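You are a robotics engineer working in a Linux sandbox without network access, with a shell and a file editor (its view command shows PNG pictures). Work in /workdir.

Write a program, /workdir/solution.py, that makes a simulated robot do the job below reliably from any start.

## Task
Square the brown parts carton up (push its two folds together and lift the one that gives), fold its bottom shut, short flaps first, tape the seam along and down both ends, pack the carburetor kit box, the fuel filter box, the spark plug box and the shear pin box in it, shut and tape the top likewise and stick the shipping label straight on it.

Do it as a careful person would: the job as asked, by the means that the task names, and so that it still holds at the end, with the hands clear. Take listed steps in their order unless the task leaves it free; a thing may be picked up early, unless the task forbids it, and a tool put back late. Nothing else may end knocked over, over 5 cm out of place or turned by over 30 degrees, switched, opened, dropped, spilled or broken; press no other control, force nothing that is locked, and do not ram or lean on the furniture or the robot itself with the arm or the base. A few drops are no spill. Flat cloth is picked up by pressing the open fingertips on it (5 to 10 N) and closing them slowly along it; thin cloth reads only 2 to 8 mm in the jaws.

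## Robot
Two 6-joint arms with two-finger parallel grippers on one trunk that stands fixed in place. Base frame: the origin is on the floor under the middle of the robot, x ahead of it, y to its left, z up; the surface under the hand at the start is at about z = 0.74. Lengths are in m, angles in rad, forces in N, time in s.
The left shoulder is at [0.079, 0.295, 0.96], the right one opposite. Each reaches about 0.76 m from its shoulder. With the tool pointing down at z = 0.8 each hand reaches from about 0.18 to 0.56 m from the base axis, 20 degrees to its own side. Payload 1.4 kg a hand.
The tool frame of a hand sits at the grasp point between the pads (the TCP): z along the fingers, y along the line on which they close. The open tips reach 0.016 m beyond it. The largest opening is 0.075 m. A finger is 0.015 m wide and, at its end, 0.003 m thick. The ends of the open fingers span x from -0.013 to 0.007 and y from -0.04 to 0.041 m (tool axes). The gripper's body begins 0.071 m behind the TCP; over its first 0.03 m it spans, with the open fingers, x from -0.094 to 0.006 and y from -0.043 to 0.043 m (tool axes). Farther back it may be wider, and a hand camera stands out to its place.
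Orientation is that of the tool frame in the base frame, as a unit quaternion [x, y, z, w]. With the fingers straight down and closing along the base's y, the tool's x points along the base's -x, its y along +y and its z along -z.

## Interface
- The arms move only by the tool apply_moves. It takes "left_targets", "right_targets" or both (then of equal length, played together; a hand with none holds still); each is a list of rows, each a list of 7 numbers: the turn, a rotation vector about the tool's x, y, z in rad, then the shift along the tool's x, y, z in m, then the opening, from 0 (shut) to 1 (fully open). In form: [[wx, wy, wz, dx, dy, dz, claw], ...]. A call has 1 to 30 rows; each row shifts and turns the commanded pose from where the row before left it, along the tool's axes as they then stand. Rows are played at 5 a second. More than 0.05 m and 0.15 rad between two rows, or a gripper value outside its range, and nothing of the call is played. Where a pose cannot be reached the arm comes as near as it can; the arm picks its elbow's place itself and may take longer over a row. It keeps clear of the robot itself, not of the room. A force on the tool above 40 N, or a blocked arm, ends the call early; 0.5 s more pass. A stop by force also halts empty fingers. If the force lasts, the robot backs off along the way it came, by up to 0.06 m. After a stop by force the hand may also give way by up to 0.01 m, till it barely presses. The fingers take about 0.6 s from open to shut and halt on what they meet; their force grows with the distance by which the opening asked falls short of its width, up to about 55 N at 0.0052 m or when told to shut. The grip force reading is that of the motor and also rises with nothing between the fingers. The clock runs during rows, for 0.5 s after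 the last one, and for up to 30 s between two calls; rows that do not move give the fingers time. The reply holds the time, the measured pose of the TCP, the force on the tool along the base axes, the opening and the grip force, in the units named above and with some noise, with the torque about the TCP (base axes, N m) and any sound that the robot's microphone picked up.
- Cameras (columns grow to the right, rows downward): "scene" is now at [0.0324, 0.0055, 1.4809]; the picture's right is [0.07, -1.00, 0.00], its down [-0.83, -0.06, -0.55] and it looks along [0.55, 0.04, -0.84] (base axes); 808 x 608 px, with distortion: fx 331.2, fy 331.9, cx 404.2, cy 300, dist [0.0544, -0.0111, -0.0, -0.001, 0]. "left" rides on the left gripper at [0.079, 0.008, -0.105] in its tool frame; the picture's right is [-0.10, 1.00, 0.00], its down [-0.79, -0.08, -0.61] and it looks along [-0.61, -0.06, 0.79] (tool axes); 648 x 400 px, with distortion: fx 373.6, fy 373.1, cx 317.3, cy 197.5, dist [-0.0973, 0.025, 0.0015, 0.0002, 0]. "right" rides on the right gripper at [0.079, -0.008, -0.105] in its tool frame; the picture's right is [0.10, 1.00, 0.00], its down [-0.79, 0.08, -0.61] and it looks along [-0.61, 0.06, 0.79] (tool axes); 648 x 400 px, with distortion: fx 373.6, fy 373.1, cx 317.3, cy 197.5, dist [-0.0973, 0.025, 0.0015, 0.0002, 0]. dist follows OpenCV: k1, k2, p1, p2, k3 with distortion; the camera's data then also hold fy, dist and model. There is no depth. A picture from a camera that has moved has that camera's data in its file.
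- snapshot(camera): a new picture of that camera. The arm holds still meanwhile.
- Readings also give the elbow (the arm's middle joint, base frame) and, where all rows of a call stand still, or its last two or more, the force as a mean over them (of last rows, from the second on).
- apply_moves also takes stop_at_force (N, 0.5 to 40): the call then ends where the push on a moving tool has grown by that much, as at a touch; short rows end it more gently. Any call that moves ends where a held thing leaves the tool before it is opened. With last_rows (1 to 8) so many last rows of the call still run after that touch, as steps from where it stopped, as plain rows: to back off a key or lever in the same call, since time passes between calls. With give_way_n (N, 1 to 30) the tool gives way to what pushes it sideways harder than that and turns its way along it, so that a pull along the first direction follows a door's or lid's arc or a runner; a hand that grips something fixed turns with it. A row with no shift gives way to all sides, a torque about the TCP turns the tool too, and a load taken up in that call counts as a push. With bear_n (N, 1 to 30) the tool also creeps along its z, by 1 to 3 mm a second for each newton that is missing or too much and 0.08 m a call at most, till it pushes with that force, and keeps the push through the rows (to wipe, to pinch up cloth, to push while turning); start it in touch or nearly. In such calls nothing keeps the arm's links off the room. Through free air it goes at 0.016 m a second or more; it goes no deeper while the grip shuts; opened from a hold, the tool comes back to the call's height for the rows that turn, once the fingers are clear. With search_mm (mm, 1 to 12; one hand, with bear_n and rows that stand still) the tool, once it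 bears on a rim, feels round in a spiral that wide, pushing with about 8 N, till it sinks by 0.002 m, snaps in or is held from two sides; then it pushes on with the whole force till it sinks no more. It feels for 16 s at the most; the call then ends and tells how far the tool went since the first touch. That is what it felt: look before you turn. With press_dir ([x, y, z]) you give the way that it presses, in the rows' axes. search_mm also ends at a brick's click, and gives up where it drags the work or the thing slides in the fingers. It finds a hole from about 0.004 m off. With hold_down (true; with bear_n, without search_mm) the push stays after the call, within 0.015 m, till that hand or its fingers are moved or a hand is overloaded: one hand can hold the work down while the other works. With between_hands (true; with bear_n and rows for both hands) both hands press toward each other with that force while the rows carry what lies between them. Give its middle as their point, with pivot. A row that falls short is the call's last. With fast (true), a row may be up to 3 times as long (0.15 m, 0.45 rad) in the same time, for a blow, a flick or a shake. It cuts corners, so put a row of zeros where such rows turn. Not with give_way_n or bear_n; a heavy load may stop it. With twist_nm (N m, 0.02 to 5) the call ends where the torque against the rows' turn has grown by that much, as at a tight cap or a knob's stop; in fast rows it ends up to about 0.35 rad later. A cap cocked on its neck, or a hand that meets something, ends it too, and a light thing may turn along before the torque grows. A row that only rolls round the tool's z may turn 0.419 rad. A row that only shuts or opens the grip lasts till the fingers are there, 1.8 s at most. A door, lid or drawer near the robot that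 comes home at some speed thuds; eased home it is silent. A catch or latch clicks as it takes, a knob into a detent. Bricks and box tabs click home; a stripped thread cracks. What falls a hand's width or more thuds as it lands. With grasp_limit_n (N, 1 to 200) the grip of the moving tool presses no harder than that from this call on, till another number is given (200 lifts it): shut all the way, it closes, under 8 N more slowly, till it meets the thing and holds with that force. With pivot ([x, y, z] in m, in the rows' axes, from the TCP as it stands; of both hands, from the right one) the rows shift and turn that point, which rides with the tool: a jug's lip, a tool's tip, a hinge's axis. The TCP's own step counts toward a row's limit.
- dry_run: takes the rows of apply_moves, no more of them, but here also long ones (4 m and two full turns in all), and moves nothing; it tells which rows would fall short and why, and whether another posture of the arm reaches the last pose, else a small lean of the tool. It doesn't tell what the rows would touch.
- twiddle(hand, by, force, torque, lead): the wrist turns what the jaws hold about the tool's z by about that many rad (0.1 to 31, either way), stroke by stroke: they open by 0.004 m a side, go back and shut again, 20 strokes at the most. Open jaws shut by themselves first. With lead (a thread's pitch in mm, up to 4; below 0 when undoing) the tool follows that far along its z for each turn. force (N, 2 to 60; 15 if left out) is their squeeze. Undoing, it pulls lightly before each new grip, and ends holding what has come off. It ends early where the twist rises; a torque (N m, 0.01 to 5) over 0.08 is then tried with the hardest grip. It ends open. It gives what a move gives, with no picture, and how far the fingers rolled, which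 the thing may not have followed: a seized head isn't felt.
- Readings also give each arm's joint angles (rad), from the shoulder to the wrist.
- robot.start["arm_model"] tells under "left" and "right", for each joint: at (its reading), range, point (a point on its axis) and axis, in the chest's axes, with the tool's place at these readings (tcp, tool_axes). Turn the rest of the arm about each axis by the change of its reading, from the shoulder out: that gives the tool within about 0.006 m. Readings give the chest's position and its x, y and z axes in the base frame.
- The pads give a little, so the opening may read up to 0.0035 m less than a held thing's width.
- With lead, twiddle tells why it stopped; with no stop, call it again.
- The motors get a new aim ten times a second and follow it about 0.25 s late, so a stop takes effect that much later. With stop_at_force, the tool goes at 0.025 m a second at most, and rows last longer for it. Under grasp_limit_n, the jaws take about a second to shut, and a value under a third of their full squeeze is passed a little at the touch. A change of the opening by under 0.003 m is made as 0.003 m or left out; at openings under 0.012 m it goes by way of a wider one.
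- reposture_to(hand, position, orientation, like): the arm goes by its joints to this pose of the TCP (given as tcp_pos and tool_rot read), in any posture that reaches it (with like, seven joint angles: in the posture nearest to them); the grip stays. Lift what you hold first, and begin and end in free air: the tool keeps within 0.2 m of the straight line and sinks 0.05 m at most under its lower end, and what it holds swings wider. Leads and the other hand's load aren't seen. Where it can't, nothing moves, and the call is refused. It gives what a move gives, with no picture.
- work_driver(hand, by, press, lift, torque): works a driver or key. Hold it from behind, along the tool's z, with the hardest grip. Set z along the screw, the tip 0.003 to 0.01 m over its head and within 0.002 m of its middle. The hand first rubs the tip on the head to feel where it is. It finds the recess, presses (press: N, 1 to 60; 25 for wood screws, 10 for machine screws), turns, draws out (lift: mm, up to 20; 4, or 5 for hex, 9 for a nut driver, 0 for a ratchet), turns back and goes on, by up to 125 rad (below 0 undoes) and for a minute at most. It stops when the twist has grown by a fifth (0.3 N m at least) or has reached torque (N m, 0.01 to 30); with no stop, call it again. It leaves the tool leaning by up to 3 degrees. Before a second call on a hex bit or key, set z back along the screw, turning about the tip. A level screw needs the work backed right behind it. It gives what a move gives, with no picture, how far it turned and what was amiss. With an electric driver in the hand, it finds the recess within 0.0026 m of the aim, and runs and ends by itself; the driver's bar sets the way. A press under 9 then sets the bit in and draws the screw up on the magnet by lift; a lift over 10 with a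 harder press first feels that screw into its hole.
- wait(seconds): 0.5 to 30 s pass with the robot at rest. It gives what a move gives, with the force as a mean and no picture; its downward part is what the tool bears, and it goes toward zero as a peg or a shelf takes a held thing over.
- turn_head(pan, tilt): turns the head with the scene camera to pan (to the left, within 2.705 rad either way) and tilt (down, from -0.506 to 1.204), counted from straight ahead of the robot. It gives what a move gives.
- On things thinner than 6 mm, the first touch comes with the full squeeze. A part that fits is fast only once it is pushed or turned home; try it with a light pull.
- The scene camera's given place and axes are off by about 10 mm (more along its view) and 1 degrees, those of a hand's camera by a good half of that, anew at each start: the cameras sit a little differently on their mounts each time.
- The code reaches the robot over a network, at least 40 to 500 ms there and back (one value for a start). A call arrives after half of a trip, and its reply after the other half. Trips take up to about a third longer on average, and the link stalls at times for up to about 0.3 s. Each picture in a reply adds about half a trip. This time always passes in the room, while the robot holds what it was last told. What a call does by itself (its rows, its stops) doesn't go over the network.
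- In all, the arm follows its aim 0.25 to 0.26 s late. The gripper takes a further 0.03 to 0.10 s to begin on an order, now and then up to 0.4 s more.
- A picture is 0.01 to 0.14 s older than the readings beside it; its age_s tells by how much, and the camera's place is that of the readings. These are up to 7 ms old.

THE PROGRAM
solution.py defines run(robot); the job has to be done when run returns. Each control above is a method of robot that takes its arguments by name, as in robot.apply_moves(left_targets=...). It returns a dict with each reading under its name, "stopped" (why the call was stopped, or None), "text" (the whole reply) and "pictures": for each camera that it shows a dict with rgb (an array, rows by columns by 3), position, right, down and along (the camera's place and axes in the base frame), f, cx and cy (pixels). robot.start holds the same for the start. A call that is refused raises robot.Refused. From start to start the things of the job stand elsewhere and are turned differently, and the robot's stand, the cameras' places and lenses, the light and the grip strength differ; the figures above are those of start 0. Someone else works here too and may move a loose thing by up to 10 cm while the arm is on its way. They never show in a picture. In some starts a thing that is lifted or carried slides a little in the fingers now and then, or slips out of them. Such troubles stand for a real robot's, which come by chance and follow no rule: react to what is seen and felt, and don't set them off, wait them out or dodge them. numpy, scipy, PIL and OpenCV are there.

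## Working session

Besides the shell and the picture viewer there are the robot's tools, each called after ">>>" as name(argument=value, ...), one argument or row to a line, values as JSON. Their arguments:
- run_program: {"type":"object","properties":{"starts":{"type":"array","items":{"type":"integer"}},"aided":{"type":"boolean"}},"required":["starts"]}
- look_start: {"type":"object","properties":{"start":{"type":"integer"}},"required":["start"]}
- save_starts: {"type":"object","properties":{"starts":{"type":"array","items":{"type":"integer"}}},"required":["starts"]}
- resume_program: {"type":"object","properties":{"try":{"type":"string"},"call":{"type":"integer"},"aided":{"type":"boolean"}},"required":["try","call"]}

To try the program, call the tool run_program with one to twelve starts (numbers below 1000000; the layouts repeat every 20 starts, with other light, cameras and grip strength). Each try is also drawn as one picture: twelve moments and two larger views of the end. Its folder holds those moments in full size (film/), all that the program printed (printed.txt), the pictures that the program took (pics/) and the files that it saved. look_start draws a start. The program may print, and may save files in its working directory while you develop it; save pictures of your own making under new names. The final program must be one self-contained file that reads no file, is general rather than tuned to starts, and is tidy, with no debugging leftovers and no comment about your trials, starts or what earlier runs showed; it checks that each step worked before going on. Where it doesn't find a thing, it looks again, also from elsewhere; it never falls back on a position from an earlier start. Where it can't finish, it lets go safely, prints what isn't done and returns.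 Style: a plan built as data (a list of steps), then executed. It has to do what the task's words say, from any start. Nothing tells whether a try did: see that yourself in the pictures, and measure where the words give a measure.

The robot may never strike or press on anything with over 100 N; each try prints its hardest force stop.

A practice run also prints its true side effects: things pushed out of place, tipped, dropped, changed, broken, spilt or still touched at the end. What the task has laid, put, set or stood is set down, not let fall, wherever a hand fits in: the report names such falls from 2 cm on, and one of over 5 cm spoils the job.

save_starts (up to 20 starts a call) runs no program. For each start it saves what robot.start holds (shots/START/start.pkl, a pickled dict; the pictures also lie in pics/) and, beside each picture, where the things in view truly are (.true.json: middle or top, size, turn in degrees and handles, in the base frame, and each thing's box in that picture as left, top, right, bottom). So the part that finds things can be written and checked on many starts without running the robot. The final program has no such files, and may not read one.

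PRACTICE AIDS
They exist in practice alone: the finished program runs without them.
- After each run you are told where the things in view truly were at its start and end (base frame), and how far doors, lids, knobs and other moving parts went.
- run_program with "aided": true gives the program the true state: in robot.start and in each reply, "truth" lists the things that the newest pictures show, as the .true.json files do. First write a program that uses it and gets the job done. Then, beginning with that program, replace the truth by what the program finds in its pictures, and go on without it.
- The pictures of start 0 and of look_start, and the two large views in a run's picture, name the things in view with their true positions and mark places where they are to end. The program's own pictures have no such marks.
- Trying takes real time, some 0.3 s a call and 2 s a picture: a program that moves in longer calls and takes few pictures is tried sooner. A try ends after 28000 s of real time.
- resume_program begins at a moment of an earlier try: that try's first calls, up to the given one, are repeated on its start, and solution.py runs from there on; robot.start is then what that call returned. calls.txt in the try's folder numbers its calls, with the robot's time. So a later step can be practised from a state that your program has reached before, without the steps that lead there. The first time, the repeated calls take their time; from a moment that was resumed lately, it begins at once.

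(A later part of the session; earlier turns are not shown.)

```bash
cd /workdir; cat src/30_camera.py src/40_body.py
```

```text
# ---------------------------------------------------------------------------------------------
# Cameras, and their calibration together with the arms
# ---------------------------------------------------------------------------------------------

class View:
    """An undistorted picture, with the camera's pose as it was read and as it truly was."""

    def __init__(self, picture, arm=None):
        self.focus, self.middle = vec(picture['f'], picture['fy']), vec(picture['cx'], picture['cy'])
        lens = np.r_[np.c_[np.diag(self.focus), self.middle], [Z]]
        straight = cv2.initUndistortRectifyMap(lens, np.array(picture['dist'], float), None, lens,
                                               picture['rgb'].shape[1::-1], cv2.CV_32FC1)
        self.rgb = cv2.remap(picture['rgb'], *straight, cv2.INTER_CUBIC)
        self.robot, self.cast, self.hsv = np.zeros((0, 4)), np.ones(3), None
        self.told = np.array(picture['position']), np.c_[picture['right'], picture['down'], picture['along']]
        self.place, self.axes = self.told
        self.side = arm.side if arm else 0
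        if arm:
            self.reading = arm.reading
            self.strain = weight_torque(arm.side, arm.reading) - arm.torque()
            self.hand = chain(arm.side, arm.reading)[:2]

    def pose(self, errors):
        """The true pose, given the mount's shift and turn and the joints' offsets and flex."""
        place, axes = self.told
        if self.side:
            point, turn = chain(self.side, self.reading + errors[6:12] + errors[12:18] * self.strain)[:2]
            change = turn @ self.hand[1].T
            place, axes = point + change @ (place - self.hand[0]), change @ axes
        return place + axes @ errors[:3], axes @ from_rotvec(errors[3:6])

    def pixels(self, points):
        local = (np.reshape(points, (-1, 3)) - self.place) @ self.axes
        return local[:, :2] / np.maximum(local[:, 2:], .02) * self.focus + self.middle

    def slopes(self, pixels):
        return (np.reshape(pixels, (-1, 2)) - self.middle) / self.focus

    def on_level(self, pixels, z):
        """Where the rays of these pixels meet the level plane at height z."""
        slopes = self.slopes(pixels)
        rays = np.c_[slopes, np.ones(len(slopes))] @ self.axes.T
        return self.place + rays * (z - self.place[2]) / np.minimum(rays[:, 2:], -.01)


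def features(view):
    grey = cv2.cvtColor(view.rgb, cv2.COLOR_RGB2GRAY)
    keys, looks = cv2.SIFT_create(1500, contrastThreshold=.02).detectAndCompute(grey, None)
    if len(keys) < 10:
        return np.zeros((0, 2)), np.zeros((0, 128), np.float32)
    return view.slopes(np.array([key.pt for key in keys]) - .25), np.sqrt(looks / looks.sum(1, keepdims=True))


def matches(first, second):
    """Index pairs of the features that two pictures share."""
    (slopes_a, looks_a), (slopes_b, looks_b) = first, second
    if min(len(looks_a), len(looks_b)) < 10:
        return []
    unlike = 1 - looks_a @ looks_b.T
    rows, best = np.arange(len(unlike)), unlike.argmin(1)
    two = np.partition(unlike, 1, axis=1)
    moved = np.linalg.norm(slopes_a - slopes_b[best], axis=1) > .007
    rows = rows[(unlike.argmin(0)[best] == rows) & (two[:, 0] < .6 * two[:, 1]) & moved]
    if len(rows) < 10:
        return []
    _, fits = cv2.findEssentialMat(slopes_a[rows], slopes_b[best[rows]], np.eye(3), cv2.RANSAC, .999, .003)
    if fits is None or fits.sum() < 10:
        return []
    rows = rows[fits.ravel() > 0]
    return list(zip(rows, best[rows]))


def sightings(views):
    """Marks that show in several views: for each sighting its mark, its view and its slopes."""
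    found = [features(view) for view in views]
    parent = {}

    def root(key):
        while parent.setdefault(key, key) != key:
            parent[key] = key = parent[parent[key]]
        return key

    for i in range(len(views)):
        for j in range(i):
            for a, b in matches(found[i], found[j]):
                parent[root((i, *found[i][0][a]))] = root((j, *found[j][0][b]))
    tracks = {}
    for key in list(parent):
        tracks.setdefault(root(key), []).append(key)
    tracks = [track for track in tracks.values() if len({key[0] for key in track}) == len(track) > 2]
    if len(tracks) < 40:
        raise Trouble('the cameras see too little in common')
    table = np.array([(n, *key) for n, track in enumerate(tracks) for key in track])
    return table[:, 0].astype(int), table[:, 1].astype(int), table[:, 2:]


class Calibration:
    """Bundle adjustment of the cameras' mounts and of the joints' offsets and flex."""
    PART = {0: slice(0, 6), 1: slice(6, 24), -1: slice(24, 42)}
    HAND = np.r_[.004, .004, .006, [.007] * 3, .015, .01, .01, .025, .035, .04, FLEX * .2]
    SPREAD = np.r_[.007, .007, .012, [.013] * 3, HAND, HAND]
    USUAL = np.r_[np.zeros(18), FLEX, np.zeros(12), FLEX]
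    JITTER = {0: [.0002] * 3 + [.001] * 3, 1: [.0005] * 3 + [.002] * 3, -1: [.0005] * 3 + [.002] * 3}

    def __init__(self, views):
        self.views = views
        self.mark, self.view, self.slopes = sightings(views)
        self.spread = np.concatenate([self.SPREAD] + [self.JITTER[view.side] for view in views])
        self.usual = np.r_[self.USUAL, np.zeros(6 * len(views))]
        self.errors = self.usual.copy()
        places, axes, _ = self.cameras()
        rays = np.einsum('kij,kj->ki', axes[self.view], np.c_[self.slopes, np.ones(len(self.slopes))])
        across = np.eye(3) - rays[:, :, None] * rays[:, None, :] / (rays ** 2).sum(1)[:, None, None]
        pull = self.per_mark(np.einsum('kij,kj->ki', across, places[self.view])) + 1e-4 * vec(.7, 0, .8)
        self.points = np.linalg.solve(self.per_mark(across) + 1e-4 * np.eye(3), pull[..., None])[..., 0]
        self.adjust(40, 20, 10, 5, 3, 2, 1.5, 1, 1, 1)

    def per_mark(self, values):
        sums = np.zeros((self.mark.max() + 1, *values.shape[1:]))
        np.add.at(sums, self.mark, values)
        return sums

    def cameras(self):
        """All camera poses, and how they change with the errors."""
        places, axes, change = [], [], np.zeros((len(self.views), 6, len(self.errors)))
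        for k, view in enumerate(self.views):
            part, own = self.PART[view.side], slice(42 + 6 * k, 48 + 6 * k)
            place, turn = view.pose(self.errors[part])
            for j, nudge in enumerate(np.eye(part.stop - part.start) * 1e-5, part.start):
                nudged = view.pose(self.errors[part] + nudge)
                twist = nudged[1] @ turn.T
                change[k, :, j] = np.r_[nudged[0] - place, twist[2, 1], twist[0, 2], twist[1, 0]] / 1e-5
            change[k, :, own] = np.eye(6)
            places.append(place + self.errors[own][:3])
            axes.append(from_rotvec(self.errors[own][3:]) @ turn)
        return np.array(places), np.array(axes), change.reshape(-1, len(self.errors))

    def adjust(self, *tolerances):
        """One robust Gauss-Newton step for each tolerance, in pixels."""
        count = len(self.views)
        for tolerance in tolerances:
            places, axes, change = self.cameras()
            axes = axes[self.view]
            for settle in (True, True, False):
                rays = self.points[self.mark] - places[self.view]
                local = np.einsum('kj,kji->ki', rays, axes)
                depth = np.maximum(local[:, 2:], .05)
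                miss = 370 * (self.slopes - local[:, :2] / depth)
                self.miss = np.linalg.norm(miss, axis=1)
                trust = (depth[:, 0] > .17) / (tolerance + self.miss ** 2 / tolerance) ** 2
                by_point = (axes.transpose(0, 2, 1)[:, :2] - (local[:, :2] / depth)[:, :, None]
                            * axes[:, None, :, 2]) * 370 / depth[:, :, None]
                firm = self.per_mark(np.einsum('k,kai,kaj->kij', trust, by_point, by_point)) + 100 * np.eye(3)
                pull = self.per_mark(np.einsum('k,kai,ka->ki', trust, by_point, miss))
                give = np.linalg.inv(firm)
                if settle:
                    self.points += np.einsum('nij,nj->ni', give, pull)
            by_camera = np.concatenate([-by_point, np.cross(by_point, rays[:, None, :])], 2)
            own, force = np.zeros((count, 6, 6)), np.zeros((count, 6))
            np.add.at(own, self.view, np.einsum('k,kai,kaj->kij', trust, by_camera, by_camera))
            np.add.at(force, self.view, np.einsum('k,kai,ka->ki', trust, by_camera, miss))
            link = np.zeros((count, 6, len(self.points), 3))
            link[self.view, :, self.mark] = np.einsum('k,kai,kaj->kij', trust, by_camera, by_point)
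            passed = np.einsum('vinj,njk->vink', link, give, optimize=True).reshape(6 * count, -1)
            link = link.reshape(6 * count, -1)
            self.normal = change.T @ (block_diag(*own) - passed @ link.T) @ change + np.diag(self.spread ** -2)
            step = np.linalg.solve(self.normal, change.T @ (force.ravel() - passed @ pull.ravel())
                                   - (self.errors - self.usual) / self.spread ** 2)
            self.errors += step
            self.points += np.einsum('nij,nj->ni', give, pull - (link.T @ (change @ step)).reshape(-1, 3))

    def sure_marks(self):
        """Which marks were seen well from both a hand and elsewhere."""
        from_hand = np.array([view.side != 0 for view in self.views])[self.view]
        return self.per_mark((self.miss < 1) * from_hand * 1.) >= 3

    def result(self):
        return {side: self.errors[part].copy() for side, part in self.PART.items()}


# ---------------------------------------------------------------------------------------------
# Moving and looking
# ---------------------------------------------------------------------------------------------

class Body:
    """The robot, commanded in true places."""

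    def __init__(self, robot):
        self.robot = robot
        self.left, self.right = self.arms = Arm('left', 1), Arm('right', -1)
        self.errors = {side: Calibration.USUAL[part] for side, part in Calibration.PART.items()}
        self.casts = {side: np.ones(3) for side in self.errors}
        self.heard = ''
        for arm in self.arms:
            arm.read(robot.start)
            arm.relax(robot.start)

    def call(self, name, **arguments):
        try:
            reply = getattr(self.robot, name)(**arguments)
        except self.robot.Refused as refusal:
            raise Trouble(f'the robot refused a move ({refusal})') from refusal
        if 'left_tcp_pos' in reply:
            for arm in self.arms:
                arm.read(reply)
        self.heard += ''.join(line for line in reply['text'].splitlines() if 'heard' in line)
        return reply

    def other(self, arm):
        return self.right if arm is self.left else self.left

    def wait(self, seconds):
        self.call('wait', seconds=seconds)

    def calibrate(self, errors):
        self.errors = errors
        for arm in self.arms:
            arm.offset, arm.flex = errors[arm.side][6:12], errors[arm.side][12:18]

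    def look(self, arm=None):
        """A picture from the head, or from a hand."""
        camera = arm.name if arm else 'scene'
        view = View(self.call('snapshot', camera=camera)['pictures'][camera], arm)
        view.place, view.axes = view.pose(self.errors[view.side])
        view.cast = self.casts[view.side]
        view.robot = np.concatenate([each.balls()[:FINGER_BALLS if each is arm else None] for each in self.arms])
        return view

    def play(self, tracks, **options):
        """Send {arm: [(TCP, axes, grip), ...]} as rows."""
        count = max(map(len, tracks.values()))
        tracks = {arm: [(*arm.aim, arm.grip), *track, *track[-1:] * (count - len(track))] for arm, track in tracks.items()}
        for start in range(0, count, 30):
            parts = {arm: track[start:start + 31] for arm, track in tracks.items()}
            reply = self.call('apply_moves', **options, **{arm.name + '_targets': as_rows(part) for arm, part in parts.items()})
            shortfalls = re.findall(r'(left|right) hand out of reach.*row (\d+).*short by ([\d.]+) m', reply['text'])
            for arm, part in parts.items():
                row = min((int(row) for _, row, _ in shortfalls), default=len(part) - 1)
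                (old_point, old_turn, _), (point, turn, arm.grip) = part[row - 1:row + 1]
                short = sum(float(short) for name, _, short in shortfalls if name == arm.name)
                share = max(0, 1 - short / max(1e-6, size(point - old_point)))
                arm.aim = old_point + (point - old_point) * share, blend(old_turn, turn, share)
                if reply['stopped']:
                    arm.relax(reply)
                if reply['stopped'] or shortfalls:
                    arm.aim_known = False
            if reply['stopped']:
                raise Trouble(f'a move ended early ({reply["stopped"]})')
            if shortfalls and any(size(track[-1][0] - arm.aim[0]) > .015 for arm, track in tracks.items()):
                raise Trouble(f'the {shortfalls[0][0]} hand falls short of its goal')
            if shortfalls:
                break

    def reset_aim(self, arm):
        """In free air, give a hand its commanded pose anew, as it is only roughly known after a stop."""
        if not arm.aim_known:
            self.call('reposture_to', hand=arm.name, position=arm.aim[0].tolist(),
                      orientation=Rotation.from_matrix(arm.aim[1]).as_quat().tolist(),
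                      like=np.insert(arm.aim_joints(), 2, 0).tolist())
            arm.aim_known = True

    def move(self, goals, step=.03, swing=.12, **options):
        """Take the hands along straight lines through {arm: [goal, ...]}, in step with each other."""
        tracks = {arm: [(*arm.aim, arm.grip)] for arm in goals}
        for k in range(max(map(len, goals.values()))):
            ends, rows = {}, 1
            for arm, track in tracks.items():
                goal = goals[arm][min(k, len(goals[arm]) - 1)]
                point, turn = chain(arm.side, arm.command(goal))[:2]
                ends[arm] = point, turn, track[-1][2] if goal.grip is None else goal.grip
                rows = max(rows, math.ceil(size(point - track[-1][0]) / step),
                           math.ceil(size(to_rotvec(track[-1][1].T @ turn)) / swing))
            for arm, (point, turn, grip) in ends.items():
                old_point, old_turn, _ = tracks[arm][-1]
                tracks[arm] += [(old_point + (point - old_point) * share, blend(old_turn, turn, share), grip)
                                for share in np.arange(1, rows + 1) / rows]
        self.play({arm: track[1:] for arm, track in tracks.items()}, **options)

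    def go(self, arm, *goals, **options):
        self.move({arm: list(goals)}, **options)

    def set_grip(self, arm, grip, **options):
        self.play({arm: [(*arm.aim, grip)] * 3}, **options)

    def release(self, arm, grip):
        arm.load = arm.put_back = None
        self.set_grip(arm, grip)

    def travel(self, arm, goal, blocks=(), step=.04):
        """Take a hand through free air to a goal, by its joints and clear of everything."""
        end = arm.command(arm.ease(goal))
        grip = arm.grip if goal.grip is None else goal.grip
        route = find_route(arm, arm.aim_joints(), end, self.other(arm).balls(), blocks)
        track = []
        for a, b in zip(route, route[1:]):
            for rows in range(1, 200):
                poses = [chain(arm.side, q)[:2] for q in np.linspace(a, b, rows + 1)]
                if all(size(p[0] - q[0]) < step and np.trace(p[1].T @ q[1]) > 1 + 2 * math.cos(3.5 * step)
                       for p, q in zip(poses, poses[1:])):
                    break
            track += [(*pose, grip) for pose in poses[1:]]
        self.play({arm: track})

    def creep(self, arm, *goals):
        """Go from goal to goal and make up for the joints' friction; returns what that adds."""
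        trim = NOTHING
        for goal in goals:
            self.go(arm, goal.shifted(trim), step=.01)
            miss = goal.place - arm.point(goal.at)
            trim = (trim + .5 * miss).clip(-.012, .012)
            note('miss', miss)  #DEV
        return trim


def as_rows(track):
    return [[*map(float, to_rotvec(old_turn.T @ turn)), *map(float, (point - old_point) @ old_turn), float(grip)]
            for (old_point, old_turn, _), (point, turn, grip) in zip(track, track[1:])]


def clearance(balls, other, blocks):
    """How far an arm is from the table, the robot, the other arm and the blocks."""
    return min((balls[:, 2] - balls[:, 3]).min() - TABLE, body_gap(balls) + .015, ball_gap(balls, other) - .015,
               *(block.gap(balls) for block in blocks), 1)


def find_route(arm, start, end, other, blocks):
    """Joints to ask for, from start to end, so that the arm keeps clear, or as clear as at the two ends."""
    def room(q):
        return clearance(arm.balls(2 * q - arm.asked(q)), other, blocks)

    ends = [(q, room(q)) for q in (start, end)]

    def shortfall(route):
        worst = 0
        for a, b in zip(route, route[1:]):
            for q in np.linspace(a, b, 3 + int(np.abs(b - a).max() / .08))[1:]:
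                needed = min(.03, *(gap + .08 * max(0, np.abs(q - near).max() - .1) - .003 for near, gap in ends))
                worst = max(worst, needed - room(q))
                if worst > best[0]:
                    return worst
        return worst

    def lifted(q, rise):
        point, turn = chain(arm.side, q)[:2]
        return np.clip(solve_joints(arm.side, point + Z * rise, turn), LOW + SPARE, HIGH - SPARE)

    routes = [[start, end]]
    for rise in (.05, .1, .16, .23):
        routes += [[start, lifted((start + end) / 2, rise), end], [start, lifted(start, rise), end],
                   [start, lifted(end, rise), end], [start, lifted(start, rise), lifted(end, rise), end]]
    chance = np.random.default_rng(0)
    for _ in range(60):
        via = np.clip(lifted((start + end) / 2, .12) + chance.normal(0, .35, 6), LOW + SPARE, HIGH - SPARE)
        routes.append([start, lifted(start, .07), via, lifted(end, .07), end])
    best = (.02, None)
    for route in routes:
        best = min(best, (shortfall(route), route), key=lambda pair: pair[0])
        if best[0] <= 0:
            break
    if best[1] is None:
        raise Trouble(f'the {arm.name} hand finds no free way')
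    return best[1]
```

```bash
cd /workdir; cat src/50_things.py
```

```text
# ---------------------------------------------------------------------------------------------
# The things, and how to find them
# ---------------------------------------------------------------------------------------------

# Colours after balancing on the grey table: least and greatest hue, and the saturation at an edge.
BROWN = (22, 40, .22)
RED = (-18, 14, .33)
PALE_RED = (-25, 14, .16)
GUN_COLOURS = (-18, 40, .52)


def table_colour(view, leeway):
    """The colour of the table in a picture: that of the pixels there which are about as grey as the camera shows grey."""
    spots = np.array([(x, y, TABLE) for x in np.arange(.25, .62, .01) for y in np.arange(-.6, .5, .01)])
    u, v = view.pixels(spots).round().astype(int).T
    seen = (u >= 0) & (u < view.rgb.shape[1]) & (v >= 0) & (v < view.rgb.shape[0])
    colours = (view.rgb[v[seen], u[seen]][~hidden(view)[v[seen], u[seen]]] + 1.) / view.cast
    colours = colours[np.ptp(colours, axis=1) < leeway * colours.max(1)]
    return view.cast * (np.median(colours, axis=0) if len(colours) > 20 else 115)


def colour_cast(views):
    """How a camera shows grey."""
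    return np.median([colour / colour.mean() for colour in (table_colour(view, .3) for view in views)], axis=0)


def balanced(view):
    """Hue, saturation and brightness, such that the table is grey and of brightness 1."""
    if view.hsv is None:
        view.hsv = cv2.cvtColor(((view.rgb + 1.) / table_colour(view, .2)).astype(np.float32), cv2.COLOR_RGB2HSV)
    return view.hsv


def outline(view, points):
    return cv2.convexHull(view.pixels(points).astype(np.float32))[:, 0]


def covered(view, blocks):
    mask = np.zeros(view.rgb.shape[:2], np.uint8)
    for block in blocks:
        cv2.fillConvexPoly(mask, outline(view, block.corners()).round().astype(np.int32), 1)
    return mask > 0


def hidden(view, blocks=()):
    """The pixels that the robot or these blocks may cover."""
    mask = np.zeros(view.rgb.shape[:2], np.uint8)
    depths = (view.robot[:, :3] - view.place) @ view.axes[:, 2]
    for pixel, radius, depth in zip(view.pixels(view.robot[:, :3]), view.robot[:, 3], depths):
        if depth > .03:
            slant = math.hypot(1, size(view.slopes(pixel)) / 2)
            cv2.circle(mask, pixel.astype(int).tolist(), int((radius + .003) * slant / depth * view.focus[0] + 2), 1, -1)
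    return (mask > 0) | covered(view, [*blocks, *([] if view.side else [BASE_PLATE])])


def tinted(view, colour):
    """For each pixel, from 1 where it has this colour to -1 where it has not."""
    low, high, edge = colour
    hue, saturation, brightness = cv2.split(balanced(view))
    inside = (high - low) / 2 - np.abs(nearest(hue, (low + high) / 2) - (low + high) / 2)
    return np.minimum.reduce([(saturation - edge) / .12, inside / 3, (brightness - .2) / .05]).clip(-1, 1)


def without_lettering(view, evidence):
    return cv2.morphologyEx(evidence, cv2.MORPH_CLOSE, np.ones((21, 21) if view.side else (7, 7)))


def without_holes(evidence):
    solid = cv2.morphologyEx((evidence > 0).astype(np.uint8), cv2.MORPH_CLOSE, np.ones((5, 5), np.uint8))
    return np.where(binary_erosion(binary_fill_holes(solid), iterations=2), np.float32(1), evidence)


def patches(evidence, least=25):
    """The pixels of each connected patch, largest first."""
    mask = cv2.morphologyEx((evidence > 0).astype(np.uint8), cv2.MORPH_CLOSE, np.ones((3, 3), np.uint8))
    _, labels, stats, _ = cv2.connectedComponentsWithStats(mask)
    order = [n for n in np.argsort(-stats[:, cv2.CC_STAT_AREA]) if n and stats[n, cv2.CC_STAT_AREA] >= least]
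    return [np.argwhere(labels == n)[:, ::-1] for n in order[:12]]


def within_reach(point):
    return -.15 < point[0] < .8 and abs(point[1]) < .8


class Fit:
    """Lays the outline of a shape over the evidence in a picture.

    A shape is a function from numbers to solids, each given by its corners. `cover` tells how well
    the pixels within the outline agree, `spill` how much of its border is of the same colour, and
    `seen` how much of it is in view.
    """

    def __init__(self, view, evidence, shape, starts, steps, unknown):
        self.view, self.shape = view, shape
        pixels = view.pixels(np.concatenate([solid for start in starts for solid in shape(start)]))
        pad = 8 + .15 * np.ptp(pixels, axis=0).max()
        self.corner = np.floor(pixels.min(0) - pad).clip(-500, 1000)
        self.extent = np.ceil(pixels.max(0) + pad - self.corner).clip(1, 900).astype(int)
        self.zoom = float(np.clip(300 / self.extent.max(), .5, 4))
        self.known, self.evidence = self.cut(~unknown), self.cut(np.where(unknown, 0, evidence))
        self.values = self.refine(np.array(max(starts, key=self.score), float), steps)
        inside = self.draw(self.values) > 127
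        border = (cv2.dilate(inside.astype(np.uint8), np.ones((17, 17), np.uint8)) > 0) & ~cv2.dilate(
            inside.astype(np.uint8), np.ones((7, 7), np.uint8)).astype(bool)
        self.seen = self.known[inside].sum() / max(1, inside.sum())
        self.cover = (self.evidence[inside] > 0).sum() / max(1, self.known[inside].sum())
        self.spill = (self.evidence[border] > 0).sum() / max(1, self.known[border].sum())
        self.quality = self.cover - self.spill if self.seen > .3 else 0

    def cut(self, picture):
        return cv2.warpAffine(picture.astype(np.float32), np.c_[np.eye(2), -self.corner] * self.zoom,
                              (self.extent * self.zoom).astype(int).tolist())

    def polygon(self, solid):
        return (((outline(self.view, solid) - self.corner) * self.zoom).clip(-5000, 5000) * 16).astype(np.int32)

    def draw(self, values):
        mask = np.zeros(self.evidence.shape, np.uint8)
        for solid in self.shape(values):
            cv2.fillConvexPoly(mask, self.polygon(solid), 255, cv2.LINE_AA, 4)
        return mask

    def score(self, values):
        return float(np.vdot(self.draw(values).astype(np.float32), self.evidence)) / 255

    def refine(self, values, steps):
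        for scale in (1, .3):
            simplex = values + np.r_[[np.zeros(len(steps))], np.diag(steps) * scale]
            values = minimize(lambda tried: -self.score(tried), values, method='Nelder-Mead', options=dict(
                initial_simplex=simplex, maxfev=50 * len(steps), xatol=1, fatol=.3)).x
        return values


class CartonFit(Fit):
    """A fit of faces that are each of even brightness; later faces cover earlier ones.

    The numbers are x, y, bearing, shear and the flaps' angles. The last five leave their
    expected values only for good evidence.
    """

    def __init__(self, view, evidence, shape, starts, steps, unknown):
        self.expected, self.shade = starts[0][3:], None
        super().__init__(view, evidence, shape, starts, steps, unknown)

    def score(self, values):
        if self.shade is None:
            self.shade = self.cut(np.log(balanced(self.view)[..., 2] + .3))
        faces = np.zeros(self.evidence.shape, np.uint8)
        for n, face in enumerate(self.shape(values), 1):
            cv2.fillConvexPoly(faces, self.polygon(face), n, cv2.LINE_8, 4)
        counted = (faces > 0) & (self.known > .9)
        labels, shade = faces[counted], self.shade[counted]
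        means = np.bincount(labels, shade) / np.bincount(labels).clip(1)
        uneven = np.minimum(np.abs(shade - means[labels]) * 1.5, .6).sum()
        surprise = 25 * np.log1p(((values[3:] - self.expected) / 8) ** 2).sum() + 10 * abs(values[3])
        return float(self.evidence[counted].sum() - uneven - surprise * self.zoom ** 2)

    def refine(self, values, steps):
        values = np.r_[super().refine(values, steps)[:4], values[4:]]
        for k in range(4, len(values)):
            values = max((np.r_[values[:k], angle, values[k + 1:]] for angle in range(-40, 100, 8)), key=self.score)
        return super().refine(values, steps)


def thickest(patch):
    """The pixel that lies deepest inside a patch."""
    corner = patch.min(0) - 1
    mask = np.zeros(np.ptp(patch, axis=0) + 3, np.uint8)
    mask[tuple((patch - corner).T)] = 1
    return corner + np.unravel_index(cv2.distanceTransform(mask, cv2.DIST_L2, 5).argmax(), mask.shape)


def search(view, evidence, shape, height, bearings, unknown, centre=lambda patch: patch.mean(0), least=.65):
    """Fit a shape of x, y and bearing to each patch that may be it; returns the best fit or None."""
    fits = []
    for patch in patches(np.where(unknown, 0, evidence)):
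        middle = view.on_level(centre(patch), height)[0]
        starts = [vec(*middle[:2], bearing) for bearing in bearings]
        expected = cv2.contourArea(outline(view, np.concatenate(shape(starts[0]))))
        if within_reach(middle) and .12 < len(patch) / max(expected, 1) < 2.5:
            fits.append(Fit(view, evidence, shape, starts, (.008, .008, 8), unknown))
    best = max(fits, key=lambda fit: fit.quality * min(1, fit.seen + .3), default=None)
    return best if best and best.quality > least else None


@dataclass(eq=False)
class Box:
    name: str
    measures: tuple
    colour: tuple
    place: np.ndarray = None
    bearing: float = 0.
    packed: bool = False

    def block(self, values=None):
        x, y, bearing = (*self.place[:2], self.bearing) if values is None else values
        return upright((x, y), bearing, *self.measures)

    def shape(self, values):
        return [self.block(values).corners()]

    def evidence(self, view):
        return without_lettering(view, tinted(view, self.colour))

    def find(self, view, blocks=()):
        carton = not view.side and binary_opening(tinted(view, BROWN) > 0, iterations=5)
        fit = search(view, self.evidence(view), self.shape, TABLE + self.measures[2] * .7, range(0, 180, 15),
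                     hidden(view, blocks) | carton)
        if fit:
            self.place, self.bearing = at_height(fit.values, TABLE), fit.values[2]
        return fit

    def refine(self, view):
        """Fit it again, near where it is thought to be; a small part of it in view will do."""
        fit = Fit(view, self.evidence(view), self.shape, [(*self.place[:2], self.bearing)], (.008, .008, 5), hidden(view))
        self.place, self.bearing = at_height(fit.values, TABLE), fit.values[2]
        return fit if fit.seen > .1 and fit.cover - fit.spill > .45 else None


@dataclass(eq=False)
class Gun:
    """The tape gun. Its own axes: x from the handle's middle to the roller, z up as it lies."""
    place: np.ndarray = None
    bearing: float = 0.
    name = 'tape gun'
    HEIGHT = TABLE + .029
    ROLL = vec(.1244, .024, 0)
    ROLLER = vec(.231, -.032, 0)
    BALANCE, WEIGHT = vec(.11, .01, 0), 4.5
    HANDLE = Block(NOTHING, np.eye(3), vec(.06, .011, .015)).corners()
    REEL = ROLL + [level(angle) * .054 + Z * z for angle in range(0, 360, 20) for z in (-.025, .025)]
    HUB = ROLL + [level(angle) * .038 + Z * .026 for angle in range(0, 360, 20)]

    def point(self, own):
        return self.place + spin(Z, self.bearing) @ own

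    @property
    def middle(self):
        return self.point(self.ROLL)

    def block(self):
        return upright(self.point(vec(.093, .017, 0)), self.bearing, .307, .125, .06)

    @staticmethod
    def evidence(view):
        return tinted(view, GUN_COLOURS)

    def shape(self, values, solids=(HANDLE, REEL)):
        """Its solids, given the x and y of its roll and its bearing."""
        return [at_height(values, self.HEIGHT) + (solid - self.ROLL) @ spin(Z, values[2]).T for solid in solids]

    def adopt(self, fit):
        self.bearing = nearest(fit.values[2], -50)
        self.place = at_height(fit.values, self.HEIGHT) - spin(Z, self.bearing) @ self.ROLL
        return fit

    def find(self, view, blocks=()):
        fit = search(view, self.evidence(view), self.shape, self.HEIGHT, range(0, 360, 4), hidden(view, blocks), thickest, .7)
        return self.adopt(fit) if fit and fit.seen > .6 else None

    def refine(self, view):
        """Fit it again from close by, where glare spares only the red of its handle and hub."""
        starts = [vec(*self.middle[:2] + shift, self.bearing) for shift in product((0, -.02, .02), repeat=2)]
        return self.adopt(Fit(view, tinted(view, PALE_RED), partial(self.shape, solids=(self.HANDLE, self.HUB)),
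                              starts, (.008, .008, 4), hidden(view)))


@dataclass(eq=False)
class Label:
    """The label, lying level. The bearing points away from the end that overhangs its feeder."""
    place: np.ndarray = None
    bearing: float = 0.
    height: float = TABLE + .075
    laid: bool = False
    name = 'shipping label'
    LENGTH, WIDTH = .114, .076

    def block(self, values=None):
        x, y, bearing = (*self.place[:2], self.bearing) if values is None else values
        return upright((x, y), bearing, self.LENGTH, self.WIDTH, 0, self.height)

    def shape(self, values):
        return [self.block(values).corners()]

    def feeder(self):
        return upright(self.place + level(self.bearing) * .026, self.bearing, .125, .125, .075)

    @staticmethod
    def evidence(view):
        _, saturation, brightness = cv2.split(balanced(view))
        white = np.minimum((brightness - 1.35) / .25, (.25 - saturation) / .05).clip(-1, 1)
        return without_holes(white) if view.side else without_lettering(view, white)

    def find(self, view, blocks=()):
        far = self.place is not None and ~covered(view, [self.block().grown(.12)])
        fit = search(view, self.evidence(view), self.shape, self.height, range(0, 180, 15), hidden(view, blocks) | far)
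        if fit:
            self.place = at_height(fit.values, self.height)
            self.bearing = nearest(fit.values[2], heading(self.place) / 2, 180)
        return fit

    def refine(self, view, by_size=False):
        """Fit it again, near where it is thought to be. From close by, its size can also tell its height."""
        ray = unit(at_height(self.place, self.height) - view.place) * by_size
        fit = Fit(view, self.evidence(view), lambda values: [self.block(values[:3]).corners() + ray * values[3]],
                  [(*self.place[:2], self.bearing, 0)], (.008, .008, 5, .02), hidden(view))
        self.place, self.bearing = at_height(fit.values, self.height) + ray * fit.values[3], fit.values[2]
        self.height = self.place[2]
        return fit


@dataclass(eq=False)
class FlatCarton:
    """The folded carton. The bearing points from its bottom flaps to its top flaps."""
    place: np.ndarray = None
    bearing: float = 0.
    name = 'flat carton'

    def block(self, values=None):
        x, y, bearing = (*self.place[:2], self.bearing) if values is None else values
        return upright((x, y), bearing, .256, .361, .009)

    @property
    def middle(self):
        return self.place

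    def point(self, ahead, left, up):
        return self.place + spin(Z, self.bearing) @ vec(ahead, left, up)

    def way_to(self, spot):
        return size(spot.place - self.place) + abs(spot.bearing - self.bearing) / 500

    def toward(self, spot, share):
        """Part way to a spot. It turns late, when it is clear of its old neighbours."""
        return FlatCarton(self.place + (spot.place - self.place) * share,
                          self.bearing + (spot.bearing - self.bearing) * share ** 2)

    @staticmethod
    def evidence(view):
        return cv2.morphologyEx(np.minimum(tinted(view, BROWN), -Gun.evidence(view)), cv2.MORPH_CLOSE, np.ones((5, 5)))

    def find(self, view, blocks=()):
        fit = search(view, self.evidence(view), lambda values: [self.block(values).corners()], TABLE + .009,
                     range(-90, 90, 6), hidden(view, blocks))
        if fit:
            self.place, self.bearing = at_height(fit.values, TABLE), nearest(fit.values[2], 0, 180)
        return fit


@dataclass(eq=False)
class Carton:
    """The squared carton. The bearing runs along its seam, away from the robot.

    `flaps` are the angles of the near, far, left and right flap of the end that is being shut:
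    0 is in line with the wall, 90 is shut. `quarters` counts the quarter turns from bottom up.
    """
    place: np.ndarray
    bearing: float
    flaps: np.ndarray
    quarters: int = 0
    shear: float = 0.
    name = 'carton'
    LENGTH, WIDTH, HEIGHT, FLAP, BOARD = .21, .15, .106, .075, .0037

    @property
    def along(self):
        return level(self.bearing)

    @property
    def across(self):
        return level(self.bearing + 90)

    @property
    def middle(self):
        return at_height(self.place, TABLE + (.129, .109, .0567)[self.quarters])

    def point(self, along, across, up):
        """A point, counted from the middle of the shut upper face."""
        return self.middle + self.along * along + self.across * across + Z * (self.HEIGHT / 2 + self.BOARD + up)

    def block(self):
        if self.quarters == 1:
            return upright(self.place - self.along * .036, self.bearing, .19, .165, .22)
        height = self.point(0, 0, self.FLAP * max(0, *map(cos, self.flaps)))[2] - TABLE
        near, far, left, right = (self.FLAP * sin(max(0, -angle)) for angle in self.flaps)
        return upright(self.place + (self.along * (far - near) + self.across * (left - right)) / 2, self.bearing,
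                       .22 + near + far, .16 + left + right, height)

    def faces(self, eye):
        """The floor, the walls and the flaps, in the order in which they cover each other."""
        rim = np.array([X * along * (self.LENGTH + self.BOARD) + level(90 + self.shear) * across * (self.WIDTH + self.BOARD)
                        + Z * self.HEIGHT for along, across in ((-1, -1), (-1, 1), (1, 1), (1, -1))]) / 2
        drop, walls, flaps = Z * (.181 if self.quarters == 0 else .109), [], []
        for k, angle in zip((0, 2, 1, 3), self.flaps):
            a, b = rim[k], rim[(k + 1) % 4]
            walls.append([a - drop, b - drop, b, a])
            slot, rise = unit(b - a) * .002, Z * self.BOARD * (sin(angle) / 2 - (k % 2 == 0))
            a, b = a + slot + rise, b - slot + rise
            reach = (Z * cos(angle) + unit(np.cross(slot, Z)) * sin(angle)) * (self.FLAP + self.BOARD / 2 * sin(angle))
            flaps.append([a, b, b + reach, a + reach])
        axes = spin(Z, self.bearing) @ spin(Y, -90 * (self.quarters == 1))
        floor, walls, flaps = (self.middle + np.array(part) @ axes.T for part in ([rim - drop], walls, flaps))
        return [*floor, *(face for part in (walls, flaps)
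                          for face in sorted(part, key=lambda face: -size(face[2:].mean(0) - eye)))]

    def find(self, view, blocks=(), clutter=False):
        def posed(values):
            return replace(self, place=at_height(values, TABLE), bearing=values[2],
                           shear=values[3] * (self.quarters != 1), flaps=values[4:] if len(values) > 4 else self.flaps)

        evidence, unknown = without_holes(tinted(view, BROWN)), hidden(view, blocks) | clutter
        places = [view.on_level(patch.mean(0), self.point(0, 0, -.04)[2])[0]
                  for patch in patches(np.where(unknown, 0, evidence), 3000)]
        places = [self.place] + [place for place in places if size((place - self.place)[:2]) < .16]
        count = 4 if self.quarters == 1 else 8
        starts = [np.r_[place[:2], self.bearing + turn, 0, self.flaps][:count] for place in places for turn in (-15, 0, 15)]
        fit = CartonFit(view, evidence, lambda values: posed(values).faces(view.place), starts,
                        (.008, .008, 5, 5, 10, 10, 10, 10)[:count], unknown)
        vars(self).update(vars(posed(fit.values)))
        return fit

    def shows_tape(self, view, alongs, z):
        """Whether the centre line is more colourful than the card beside it, at each of these places."""
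        spots = np.array([at_height(self.place + self.along * along, z) for along in alongs])
        saturation = cv2.blur(balanced(view)[..., 1], (3, 3))
        on, left, right = (saturation[tuple(view.pixels(spots + self.across * aside).round().astype(int).T[::-1])]
                           for aside in (0, .05, -.05))
        note('tape', (on - np.maximum(left, right)) / 10)  #DEV
        return on > np.maximum(left, right) + .15


def find_leaflet(marks):
    """The leaning board with the instructions, as the plane that holds the most marks."""
    marks = marks[(marks[:, 2] > TABLE + .02) & (marks[:, 2] < TABLE + .3) & (marks[:, 0] < .9)]
    best = []
    for bearing in range(-70, 71):
        axes = spin(Z, bearing) @ spin(Y, 27)
        depths = marks @ axes[:, 0]
        for depth in np.arange(.1, .5, .004) - TABLE * sin(27) + .25:
            on = np.abs(depths - depth) < .005
            if on.sum() > len(best):
                best, found = marks[on], (axes, depth)
    if len(best) < 20:
        return None
    axes, depth = found
    across = np.percentile(best @ axes[:, 1], (3, 97)).mean()
    middle = axes @ vec(depth, across, (TABLE + .133 - depth * axes[2, 0]) / axes[2, 2])
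    return Block(middle, axes, vec(.004, .23, .155))


def find_table(view, blocks):
    """Lay the outline of the table top round the blocks, over the edges of the grey that the head sees."""
    step, depth, width, origin = .005, 150, 270, vec(.55, -.05, TABLE)
    _, saturation, brightness = cv2.split(balanced(view))
    grey = np.minimum((.25 - saturation) / .1, (.55 - np.abs(np.log(brightness))) / .2).clip(0, 1)
    layers = np.dstack([np.log(view.rgb + 10.), grey]).astype(np.float32)
    layers[hidden(view, blocks) | binary_dilation(view.rgb.max(2) == 0, iterations=3)] = np.nan
    cells = np.arange(-200, 200) * step

    def best(bearing):
        middles = np.array([block.middle - origin for block in blocks]) @ spin(Z, bearing)
        spots = origin + cells[:, None, None] * level(bearing) + cells[:, None] * level(bearing + 90)
        pixels = view.pixels(spots).reshape(*spots.shape[:2], 2).astype(np.float32)
        above = cv2.remap(layers, pixels, None, cv2.INTER_LINEAR, borderValue=[np.nan] * 4)
        score = .6 * cv2.blur(np.nan_to_num(above[..., 3] - .5), (width, depth))
        for axis, half, side in ((0, depth // 2, (width, 1)), (1, width // 2, (1, depth))):
            contrast = np.minimum(np.linalg.norm(np.gradient(above[..., :3], axis=axis), axis=2) / .1, 1)
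            for way in (-1, 1):
                edge = np.nan_to_num(contrast * np.roll(above[..., 3], 2 * way, axis))
                score += np.roll(cv2.blur(edge, side), -way * half, axis)
            score -= np.expand_dims(np.abs(cells[:, None] - middles[:, axis]).max(1) > half * step, 1 - axis)
        peak = np.unravel_index(score.argmax(), score.shape)
        return score[peak], upright(spots[peak], bearing, depth * step, width * step, 0)

    return max(map(best, np.arange(-60, 61, 1.)), key=lambda pair: pair[0])[1]


def boxes():
    return [Box('carburetor kit box', (.100, .054, .034), (200, 245, .3)),
            Box('fuel filter box', (.085, .042, .042), (90, 150, .24)),
            Box('spark plug box', (.088, .050, .026), (41, 66, .4)),
            Box('shear pin box', (.070, .045, .030), RED)]
```

```bash
cd /workdir; cat src/60_job.py src/68_turn.py src/90_plan.py
```

```text
# ---------------------------------------------------------------------------------------------
# The scene
# ---------------------------------------------------------------------------------------------

PARK = {side: Goal(vec(.26, side * .5, 1.03), tool(side * 30, 25), 1) for side in (1, -1)}
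SURVEY = [(.24, -.26, .92, 80, 65, 95), (.48, -.28, .97, 50, 15, -50), (.41, -.12, .94, 10, 60, -110),
          (.38, -.36, .94, 10, 70, -20), (.37, -.17, .92, 10, 70, 15), (.28, .10, .91, 15, 70, 55),
          (.42, -.04, .95, -35, 70, -60), (.49, -.01, 1.04, 85, 60, 85)]
LOOKOUTS = [(0, 1.), (-.5, 1.15), (.5, 1.15), (-.9, 1.15), (.9, 1.15)]      # the head's pan and tilt
UNSEEN = [upright(vec(.55, 0), 0, .6, 1.4, .09), upright(vec(.75, 0), 0, .3, 1.4, .4)]
POSES = {'working': (vec(.41, -.04, TABLE), -26), 'turning': (vec(.42, 0, TABLE), 0), 'labelling': (vec(.44, .04, TABLE), 10)}


class Job:
    """What is known about the things on the table."""

    def __init__(self, body):
        self.body = body
        self.flat, self.carton = FlatCarton(), None
        self.gun, self.label, self.boxes = Gun(), Label(), boxes()
        self.gun_home = self.gun_sighted = None     # the gun's own place, as the hand and as the head saw it
        self.gun_spot = self.label_grip = self.leaflet = self.table = self.view = None
        self.poses = POSES          # the carton's places and bearings
        self.clutter = False        # the brown pixels of the leaflet, as the head sees it
        self.flaps_begun = False    # after a failed attempt, the short flaps are creased one by one
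        self.doubted = NOTHING      # where a thing seemed to have been moved; found there again, it was not

    def blocks(self, *without):
        """Blocks that fill the things which a hand must keep clear of."""
        things = [self.carton or self.flat, self.gun, *(box for box in self.boxes if not box.packed)]
        blocks = [thing.block() for thing in things if thing.place is not None and thing not in without]
        if self.label.place is not None and self.label not in without:
            blocks += [self.label.feeder(), self.label.block()]
        return blocks + [self.leaflet or UNSEEN[1]]

    def travel(self, arm, goal, *without):
        self.body.travel(arm, goal, self.blocks(*without))

    def park(self, *arms):
        for arm in arms or self.body.arms:
            if size(arm.point() - PARK[arm.side].place) > .02:
                holds_label = arm is self.body.right and self.label_grip
                self.travel(arm, replace(PARK[arm.side], grip=0 if holds_label else 1))
            self.body.reset_aim(arm)

    def find(self, *things):
        """Find things with the head's camera; if need be, to the sides and past a stretched arm."""
        body, missing = self.body, list(things)
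        for attempt, (pan, tilt) in enumerate(LOOKOUTS):
            if attempt:
                body.call('turn_head', pan=pan, tilt=tilt)
            if abs(pan) > .5:
                arm = body.left if pan > 0 else body.right
                self.travel(arm, Goal(vec(.57, 0, 1.14), tool(-arm.side * 30, 85)))
            view = self.view = body.look()
            if abs(pan) > .5:
                self.park(arm)
            for thing in list(missing):
                fit = thing.find(view, [self.gun.block()] if thing in self.boxes and self.gun.place is not None else [])
                note('find', thing.name, fit and (thing.place, float(thing.bearing), round(fit.quality * 100), round(fit.seen * 100)))  #DEV
                if fit:
                    missing.remove(thing)
            if not missing:
                break
        if attempt:
            body.call('turn_head', pan=0, tilt=1.)
        if missing:
            raise Trouble(f'the {missing[0].name} is not to be seen')

    def confirm(self, thing):
        """Look past the waiting hands whether a thing that was just found still shows where it did."""
        views = self.view, self.body.look()
        near = covered(views[1], [thing.block().grown(.06)]) & ~hidden(views[0]) & ~hidden(views[1])
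        before, now = map(thing.evidence, views)
        changed = sum((near & (a > .5) & ~binary_dilation(b > -.5, iterations=3)).sum()
                      for a, b in ((before, now), (now, before)))
        note('confirm', thing.name, int(changed))  #DEV
        if changed > 350 and size(thing.place - self.doubted) > .005:
            self.doubted = thing.place
            raise Trouble(f'the {thing.name} has been moved')

    def see_carton(self, flaps=None, blocks=()):
        """Find the standing carton, whose flaps should be at these angles and which the blocks partly hide."""
        carton = self.carton
        if flaps is not None:
            carton.flaps = np.array(flaps, float)
        self.view = self.body.look()
        fit = carton.find(self.view, blocks if self.body.right.load else [self.gun.block(), *blocks], self.clutter)
        note('carton', carton.place[:2], float(carton.bearing), float(carton.shear), carton.flaps, round(fit.quality * 100), DEV.carton_error(carton))  #DEV
        if fit.quality < .85:
            raise Trouble('the carton does not stand as it should')
        return carton


def fitted_poses(table, label, right):
    """The carton's poses, moved sideways till it is well on the table and the gun and hand clear the label's feeder."""
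    def shifted(name, room, turn=0):
        place, bearing = POSES[name]
        poses = [(place + Y * shift, bearing + turn * shift) for shift in np.arange(-.04, .061, .01)]
        return max(poses, key=lambda pose: min(.03, room(*pose)) - .05 * size(pose[0] - place)
                   + min(.03, table.inset(upright(*pose, .25, .16, 0).corners())))

    def gun_room(place, bearing):
        zones = upright(place, bearing, .24, .17, .1), upright(place + level(bearing) * .13, bearing, .1, .07, .1)
        return min(zone.floor_gap(label.feeder()) for zone in zones)

    def hand_room(height, pitch, place, bearing):
        hand = arm_balls(right.side, palm(right, at_height(place, height), bearing, pitch).joints(right.side), WIDEST)
        return min(label.feeder().gap(hand), label.block().gap(hand)) - .005

    return {'working': shifted('working', gun_room, 80), 'turning': shifted('turning', partial(hand_room, .8, -17)),
            'labelling': shifted('labelling', partial(hand_room, .82, 16))}


def survey(job):
    """Look round with all cameras, calibrate them and the arms, and find everything."""
    body, views = job.body, []
    for arm in body.arms:
        body.travel(arm, PARK[arm.side], UNSEEN)
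    for pan, tilt in ((.4, .9), (-.4, .9), (0, .7), (0, 1.)):
        body.call('turn_head', pan=pan, tilt=tilt)
        views.append(body.look())
    for arm in body.arms:
        for x, y, z, bearing, tilt, roll in SURVEY:
            flip = -arm.side
            body.travel(arm, Goal(vec(x, flip * y, z), tool(flip * bearing, tilt, flip * roll)), UNSEEN)
            body.wait(.5)
            views.append(body.look(arm))
        body.travel(arm, PARK[arm.side], UNSEEN)
    calibration = Calibration(views)
    body.calibrate(calibration.result())
    body.casts = {side: colour_cast([view for view in views if view.side == side]) for side in body.casts}
    job.leaflet = find_leaflet(calibration.points[calibration.sure_marks()])
    job.find(job.gun, job.flat, job.label, *job.boxes)
    view, flat = body.look(), job.flat.block()
    brown = (tinted(view, BROWN) > 0) & ~hidden(view, [flat.grown(.015)])
    job.table = find_table(view, [block.grown(.01) for block in job.blocks()[:-1]])
    note('table', job.table.middle - job.table.axes[:, 0] * .375, heading(job.table.axes[:, 0]))  #DEV
    job.poses = fitted_poses(job.table, job.label, body.right)
    job.clutter = binary_dilation(brown & hidden(view, [job.leaflet or UNSEEN[1]]))


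# ---------------------------------------------------------------------------------------------
# Carrying the carton between both hands
# ---------------------------------------------------------------------------------------------

def palm(arm, place, bearing, pitch, out=0., squeeze=0., lift=0.):
    """An open hand with the outer face of a finger flat on a long wall of a carton at this place.

    To stand farther `out`, it closes its fingers, which spares it room on its other side.
    """
    outward, closed = level(bearing + 90) * arm.side, max(0, out - .012)
    return Goal(place + outward * (Carton.WIDTH / 2 + Carton.BOARD + out - closed),
                tool(bearing, pitch) @ spin(X, 18 * arm.side), 1 - 2 * closed / WIDEST,
                Z * lift - outward * squeeze, vec(-.022, -arm.side * .052, -.02))


def carry(job, height, pitch, path, squeeze=7):
    """Squeeze the carton between both hands, take it through (place, bearing, pitch) and let go."""
    body, carton = job.body, job.carton
    start = at_height(carton.place, height), carton.bearing

    def hands(*poses, step=.012):
        body.move({arm: [palm(arm, *pose) for pose in poses] for arm in body.arms}, step=step, swing=.1)

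    def palms():
        return np.array([arm.point(palm(arm, *start, 0).at) for arm in body.arms])

    for arm in body.arms:
        job.travel(arm, palm(arm, start[0] + Z * .02, start[1], min(pitch, 45), .045))
    hands((*start, pitch, .04), step=.025)
    hands((*start, pitch, .025), (*start, pitch, .012), (*start, pitch, .005), (*start, pitch, 0, squeeze))
    body.look()  #DEV
    offset = palms().mean(0) - start[0]
    for pose in path[:-1]:
        note('span', size(np.subtract(*palms())))  #DEV
        if not .135 < size(np.subtract(*palms())) < .185:
            raise Trouble('the carton is not between the hands')
        hands((*pose, 0, squeeze, .5))
    body.look()  #DEV
    place, bearing, pitch = path[-1]
    carton.place, carton.bearing = at_height(place, TABLE), bearing
    place = place + at_height(place + offset - palms().mean(0), 0).clip(-.015, .015)
    note('lag', offset, place - path[-1][0])  #DEV
    hands((place + Z * .015, bearing, pitch, 0, squeeze, .5), (place - Z * .006, bearing, pitch, 0, squeeze))
    hands((place, bearing, pitch, .012), (place, bearing, pitch, .045))
    hands((place + Z * .02, bearing, max(pitch, 16), .045), step=.025)


def shift_carton(job, purpose):
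    """Bring the carton to its pose for a purpose."""
    (place, bearing), carton = job.poses[purpose], job.see_carton()
    height = max(carton.middle[2] + .008, TABLE + .082)
    carry(job, height, 16, [(at_height(carton.place + (place - carton.place) * share, height + .018 * (share < 1)),
                             carton.bearing + (bearing - carton.bearing) * share, 16) for share in (0, .5, .99, 1)])
    job.park()
    job.see_carton()


def keep_in_place(job, purpose='working', distance=.025, angles=(-4, 6)):
    """Find the carton, and bring it back to its pose if it has strayed."""
    (place, bearing), carton = job.poses[purpose], job.see_carton()
    if size(carton.place - place) > distance or not angles[0] < carton.bearing - bearing < angles[1]:
        shift_carton(job, purpose)
    return carton


def count_quarters(job):
    """See how far the carton has been tipped. Its outline hardly tells, but the tape on its upper face does."""
    carton = job.carton
    carton.quarters = 2
    middle, far = job.see_carton([0] * 4).shows_tape(job.view, (-.03, .075), TABLE + .183)
    carton.quarters, carton.flaps = (0, np.full(4, 90.)) if middle else (1 if far else 2, np.zeros(4))
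    return carton.quarters


def quarter_turn(job, quarters):
    """Tip the carton a quarter turn away from the robot, in the air."""
    if count_quarters(job) >= quarters:
        return
    (place, bearing), carton = job.poses['turning'], keep_in_place(job, 'turning', .045, (-12, 12))
    low, high, end = ((.865, .925, .849), (.86, .90, .80))[carton.quarters]
    path = [(at_height(carton.place, (low + high) / 2), carton.bearing, 68)]
    path += [(at_height(place, high), bearing, pitch) for pitch in (56, 37, 19, 0)]
    carry(job, low, 68, path + [(at_height(place, end), bearing, -17)], 9)
    job.park()
    if count_quarters(job) < quarters:
        raise Trouble('the carton has swung back between the hands')


# ---------------------------------------------------------------------------------------------
# The plan
# ---------------------------------------------------------------------------------------------

@dataclass
class Step:
    """After trouble in a step, the job is taken up again `back` steps earlier."""
    what: str
    do: callable
    arguments: tuple = ()
    back: int = 0


def shutting(end, *bends):
    return [Step(f'fold the short {end} flaps', fold_short_flaps, (bends,)),
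            Step(f'fold the long {end} flaps', fold_long_flaps, back=1)]


def taping(end):
    return [Step(f'turn the tape gun round for the {end}', turn_gun),
            Step(f'take the tape gun for the {end}', take_gun, back=1),
            Step(f'tape the {end}', tape, back=2),
            Step('lay the tape gun down', put_gun),
            Step(f'check the {end} tape', check_tape, back=4)]


PLAN = [
    Step('look round', survey),
    Step('move the boxes out of the way', clear_work_area),
    Step('raise a flap of the flat carton', raise_flap),
    Step('take the carton by that flap', pinch_flap, back=1),
    Step('square the carton', unfold, back=2),
    Step('stand it bottom up', stand_up, back=3),
    *shutting('bottom', 140, 140),
    *taping('bottom'),
    Step('bring the carton to the middle', shift_carton, ('turning',)),
    Step('tip it on its end', quarter_turn, (1,)),
    Step('tip it upright', quarter_turn, (2,)),
    Step('bring it back for packing', shift_carton, ('working',)),
    Step('spread the near top flap', spread_near_flap),
    *[Step(f'pack the {box.name}', pack, (number,)) for number, box in enumerate(boxes())],
    *shutting('top', 128, 138),
    *taping('top'),
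    Step('put the tape gun back', return_gun),
    Step('turn the carton for the label', shift_carton, ('labelling',)),
    Step('take the label', take_label),
    Step('lay the label on the carton', lay_label, back=1),
    Step('press the label on', press_label),
]
ATTEMPTS = 4


def withdraw(job, arm):
    """Stop pushing and lift a hand off the work."""
    if arm.load and arm.opening < .01:
        arm.load = arm.put_back = None
    here = arm.here()
    lifted = [arm.ease(here.shifted(Z * rise), .1) for rise in (.03, .08)]
    job.body.go(arm, here, *[goal for goal in lifted if leeway(goal.joints(arm.side)) > 0], step=.02)
    job.body.reset_aim(arm)


def set_aside(job, arm):
    if arm.put_back:
        arm.put_back()
    job.park(arm)


def let_go(job):
    """Set down what the hands hold and take them out of the way; tells whether that worked."""
    for _ in range(ATTEMPTS):
        troubles = []
        for action in (withdraw, set_aside):
            for arm in sorted(job.body.arms, key=lambda arm: bool(arm.put_back)):
                try:
                    action(job, arm)
                except Trouble as trouble:
                    troubles.append(trouble)
                    print(f'While letting go: {trouble}.')
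        if not troubles:
            return True
    return False


def carry_out(job, number, troubles):
    """Do a step; returns the number of the next one, or None if the job cannot go on."""
    step = PLAN[number]
    try:
        step.do(job, *step.arguments)
        return number + 1
    except Trouble as trouble:
        print(f'Trying to {step.what}: {trouble}.')
        DEV.trouble(trouble)  #DEV
    troubles[number] += 1
    if let_go(job) and troubles[number] < ATTEMPTS:
        return number - step.back
    if job.label_grip:
        job.body.right.put_back = partial(return_label, job)
        let_go(job)
    print('Not done:', '; '.join(step.what for step in PLAN[number:]) + '.')
    return None


def run(robot):
    job, troubles, number = Job(Body(robot)), Counter(), 0
    while number is not None and number < len(PLAN):
        number = carry_out(job, number, troubles)
    if number is not None:
        print('The carton is packed, taped and labelled.')
```

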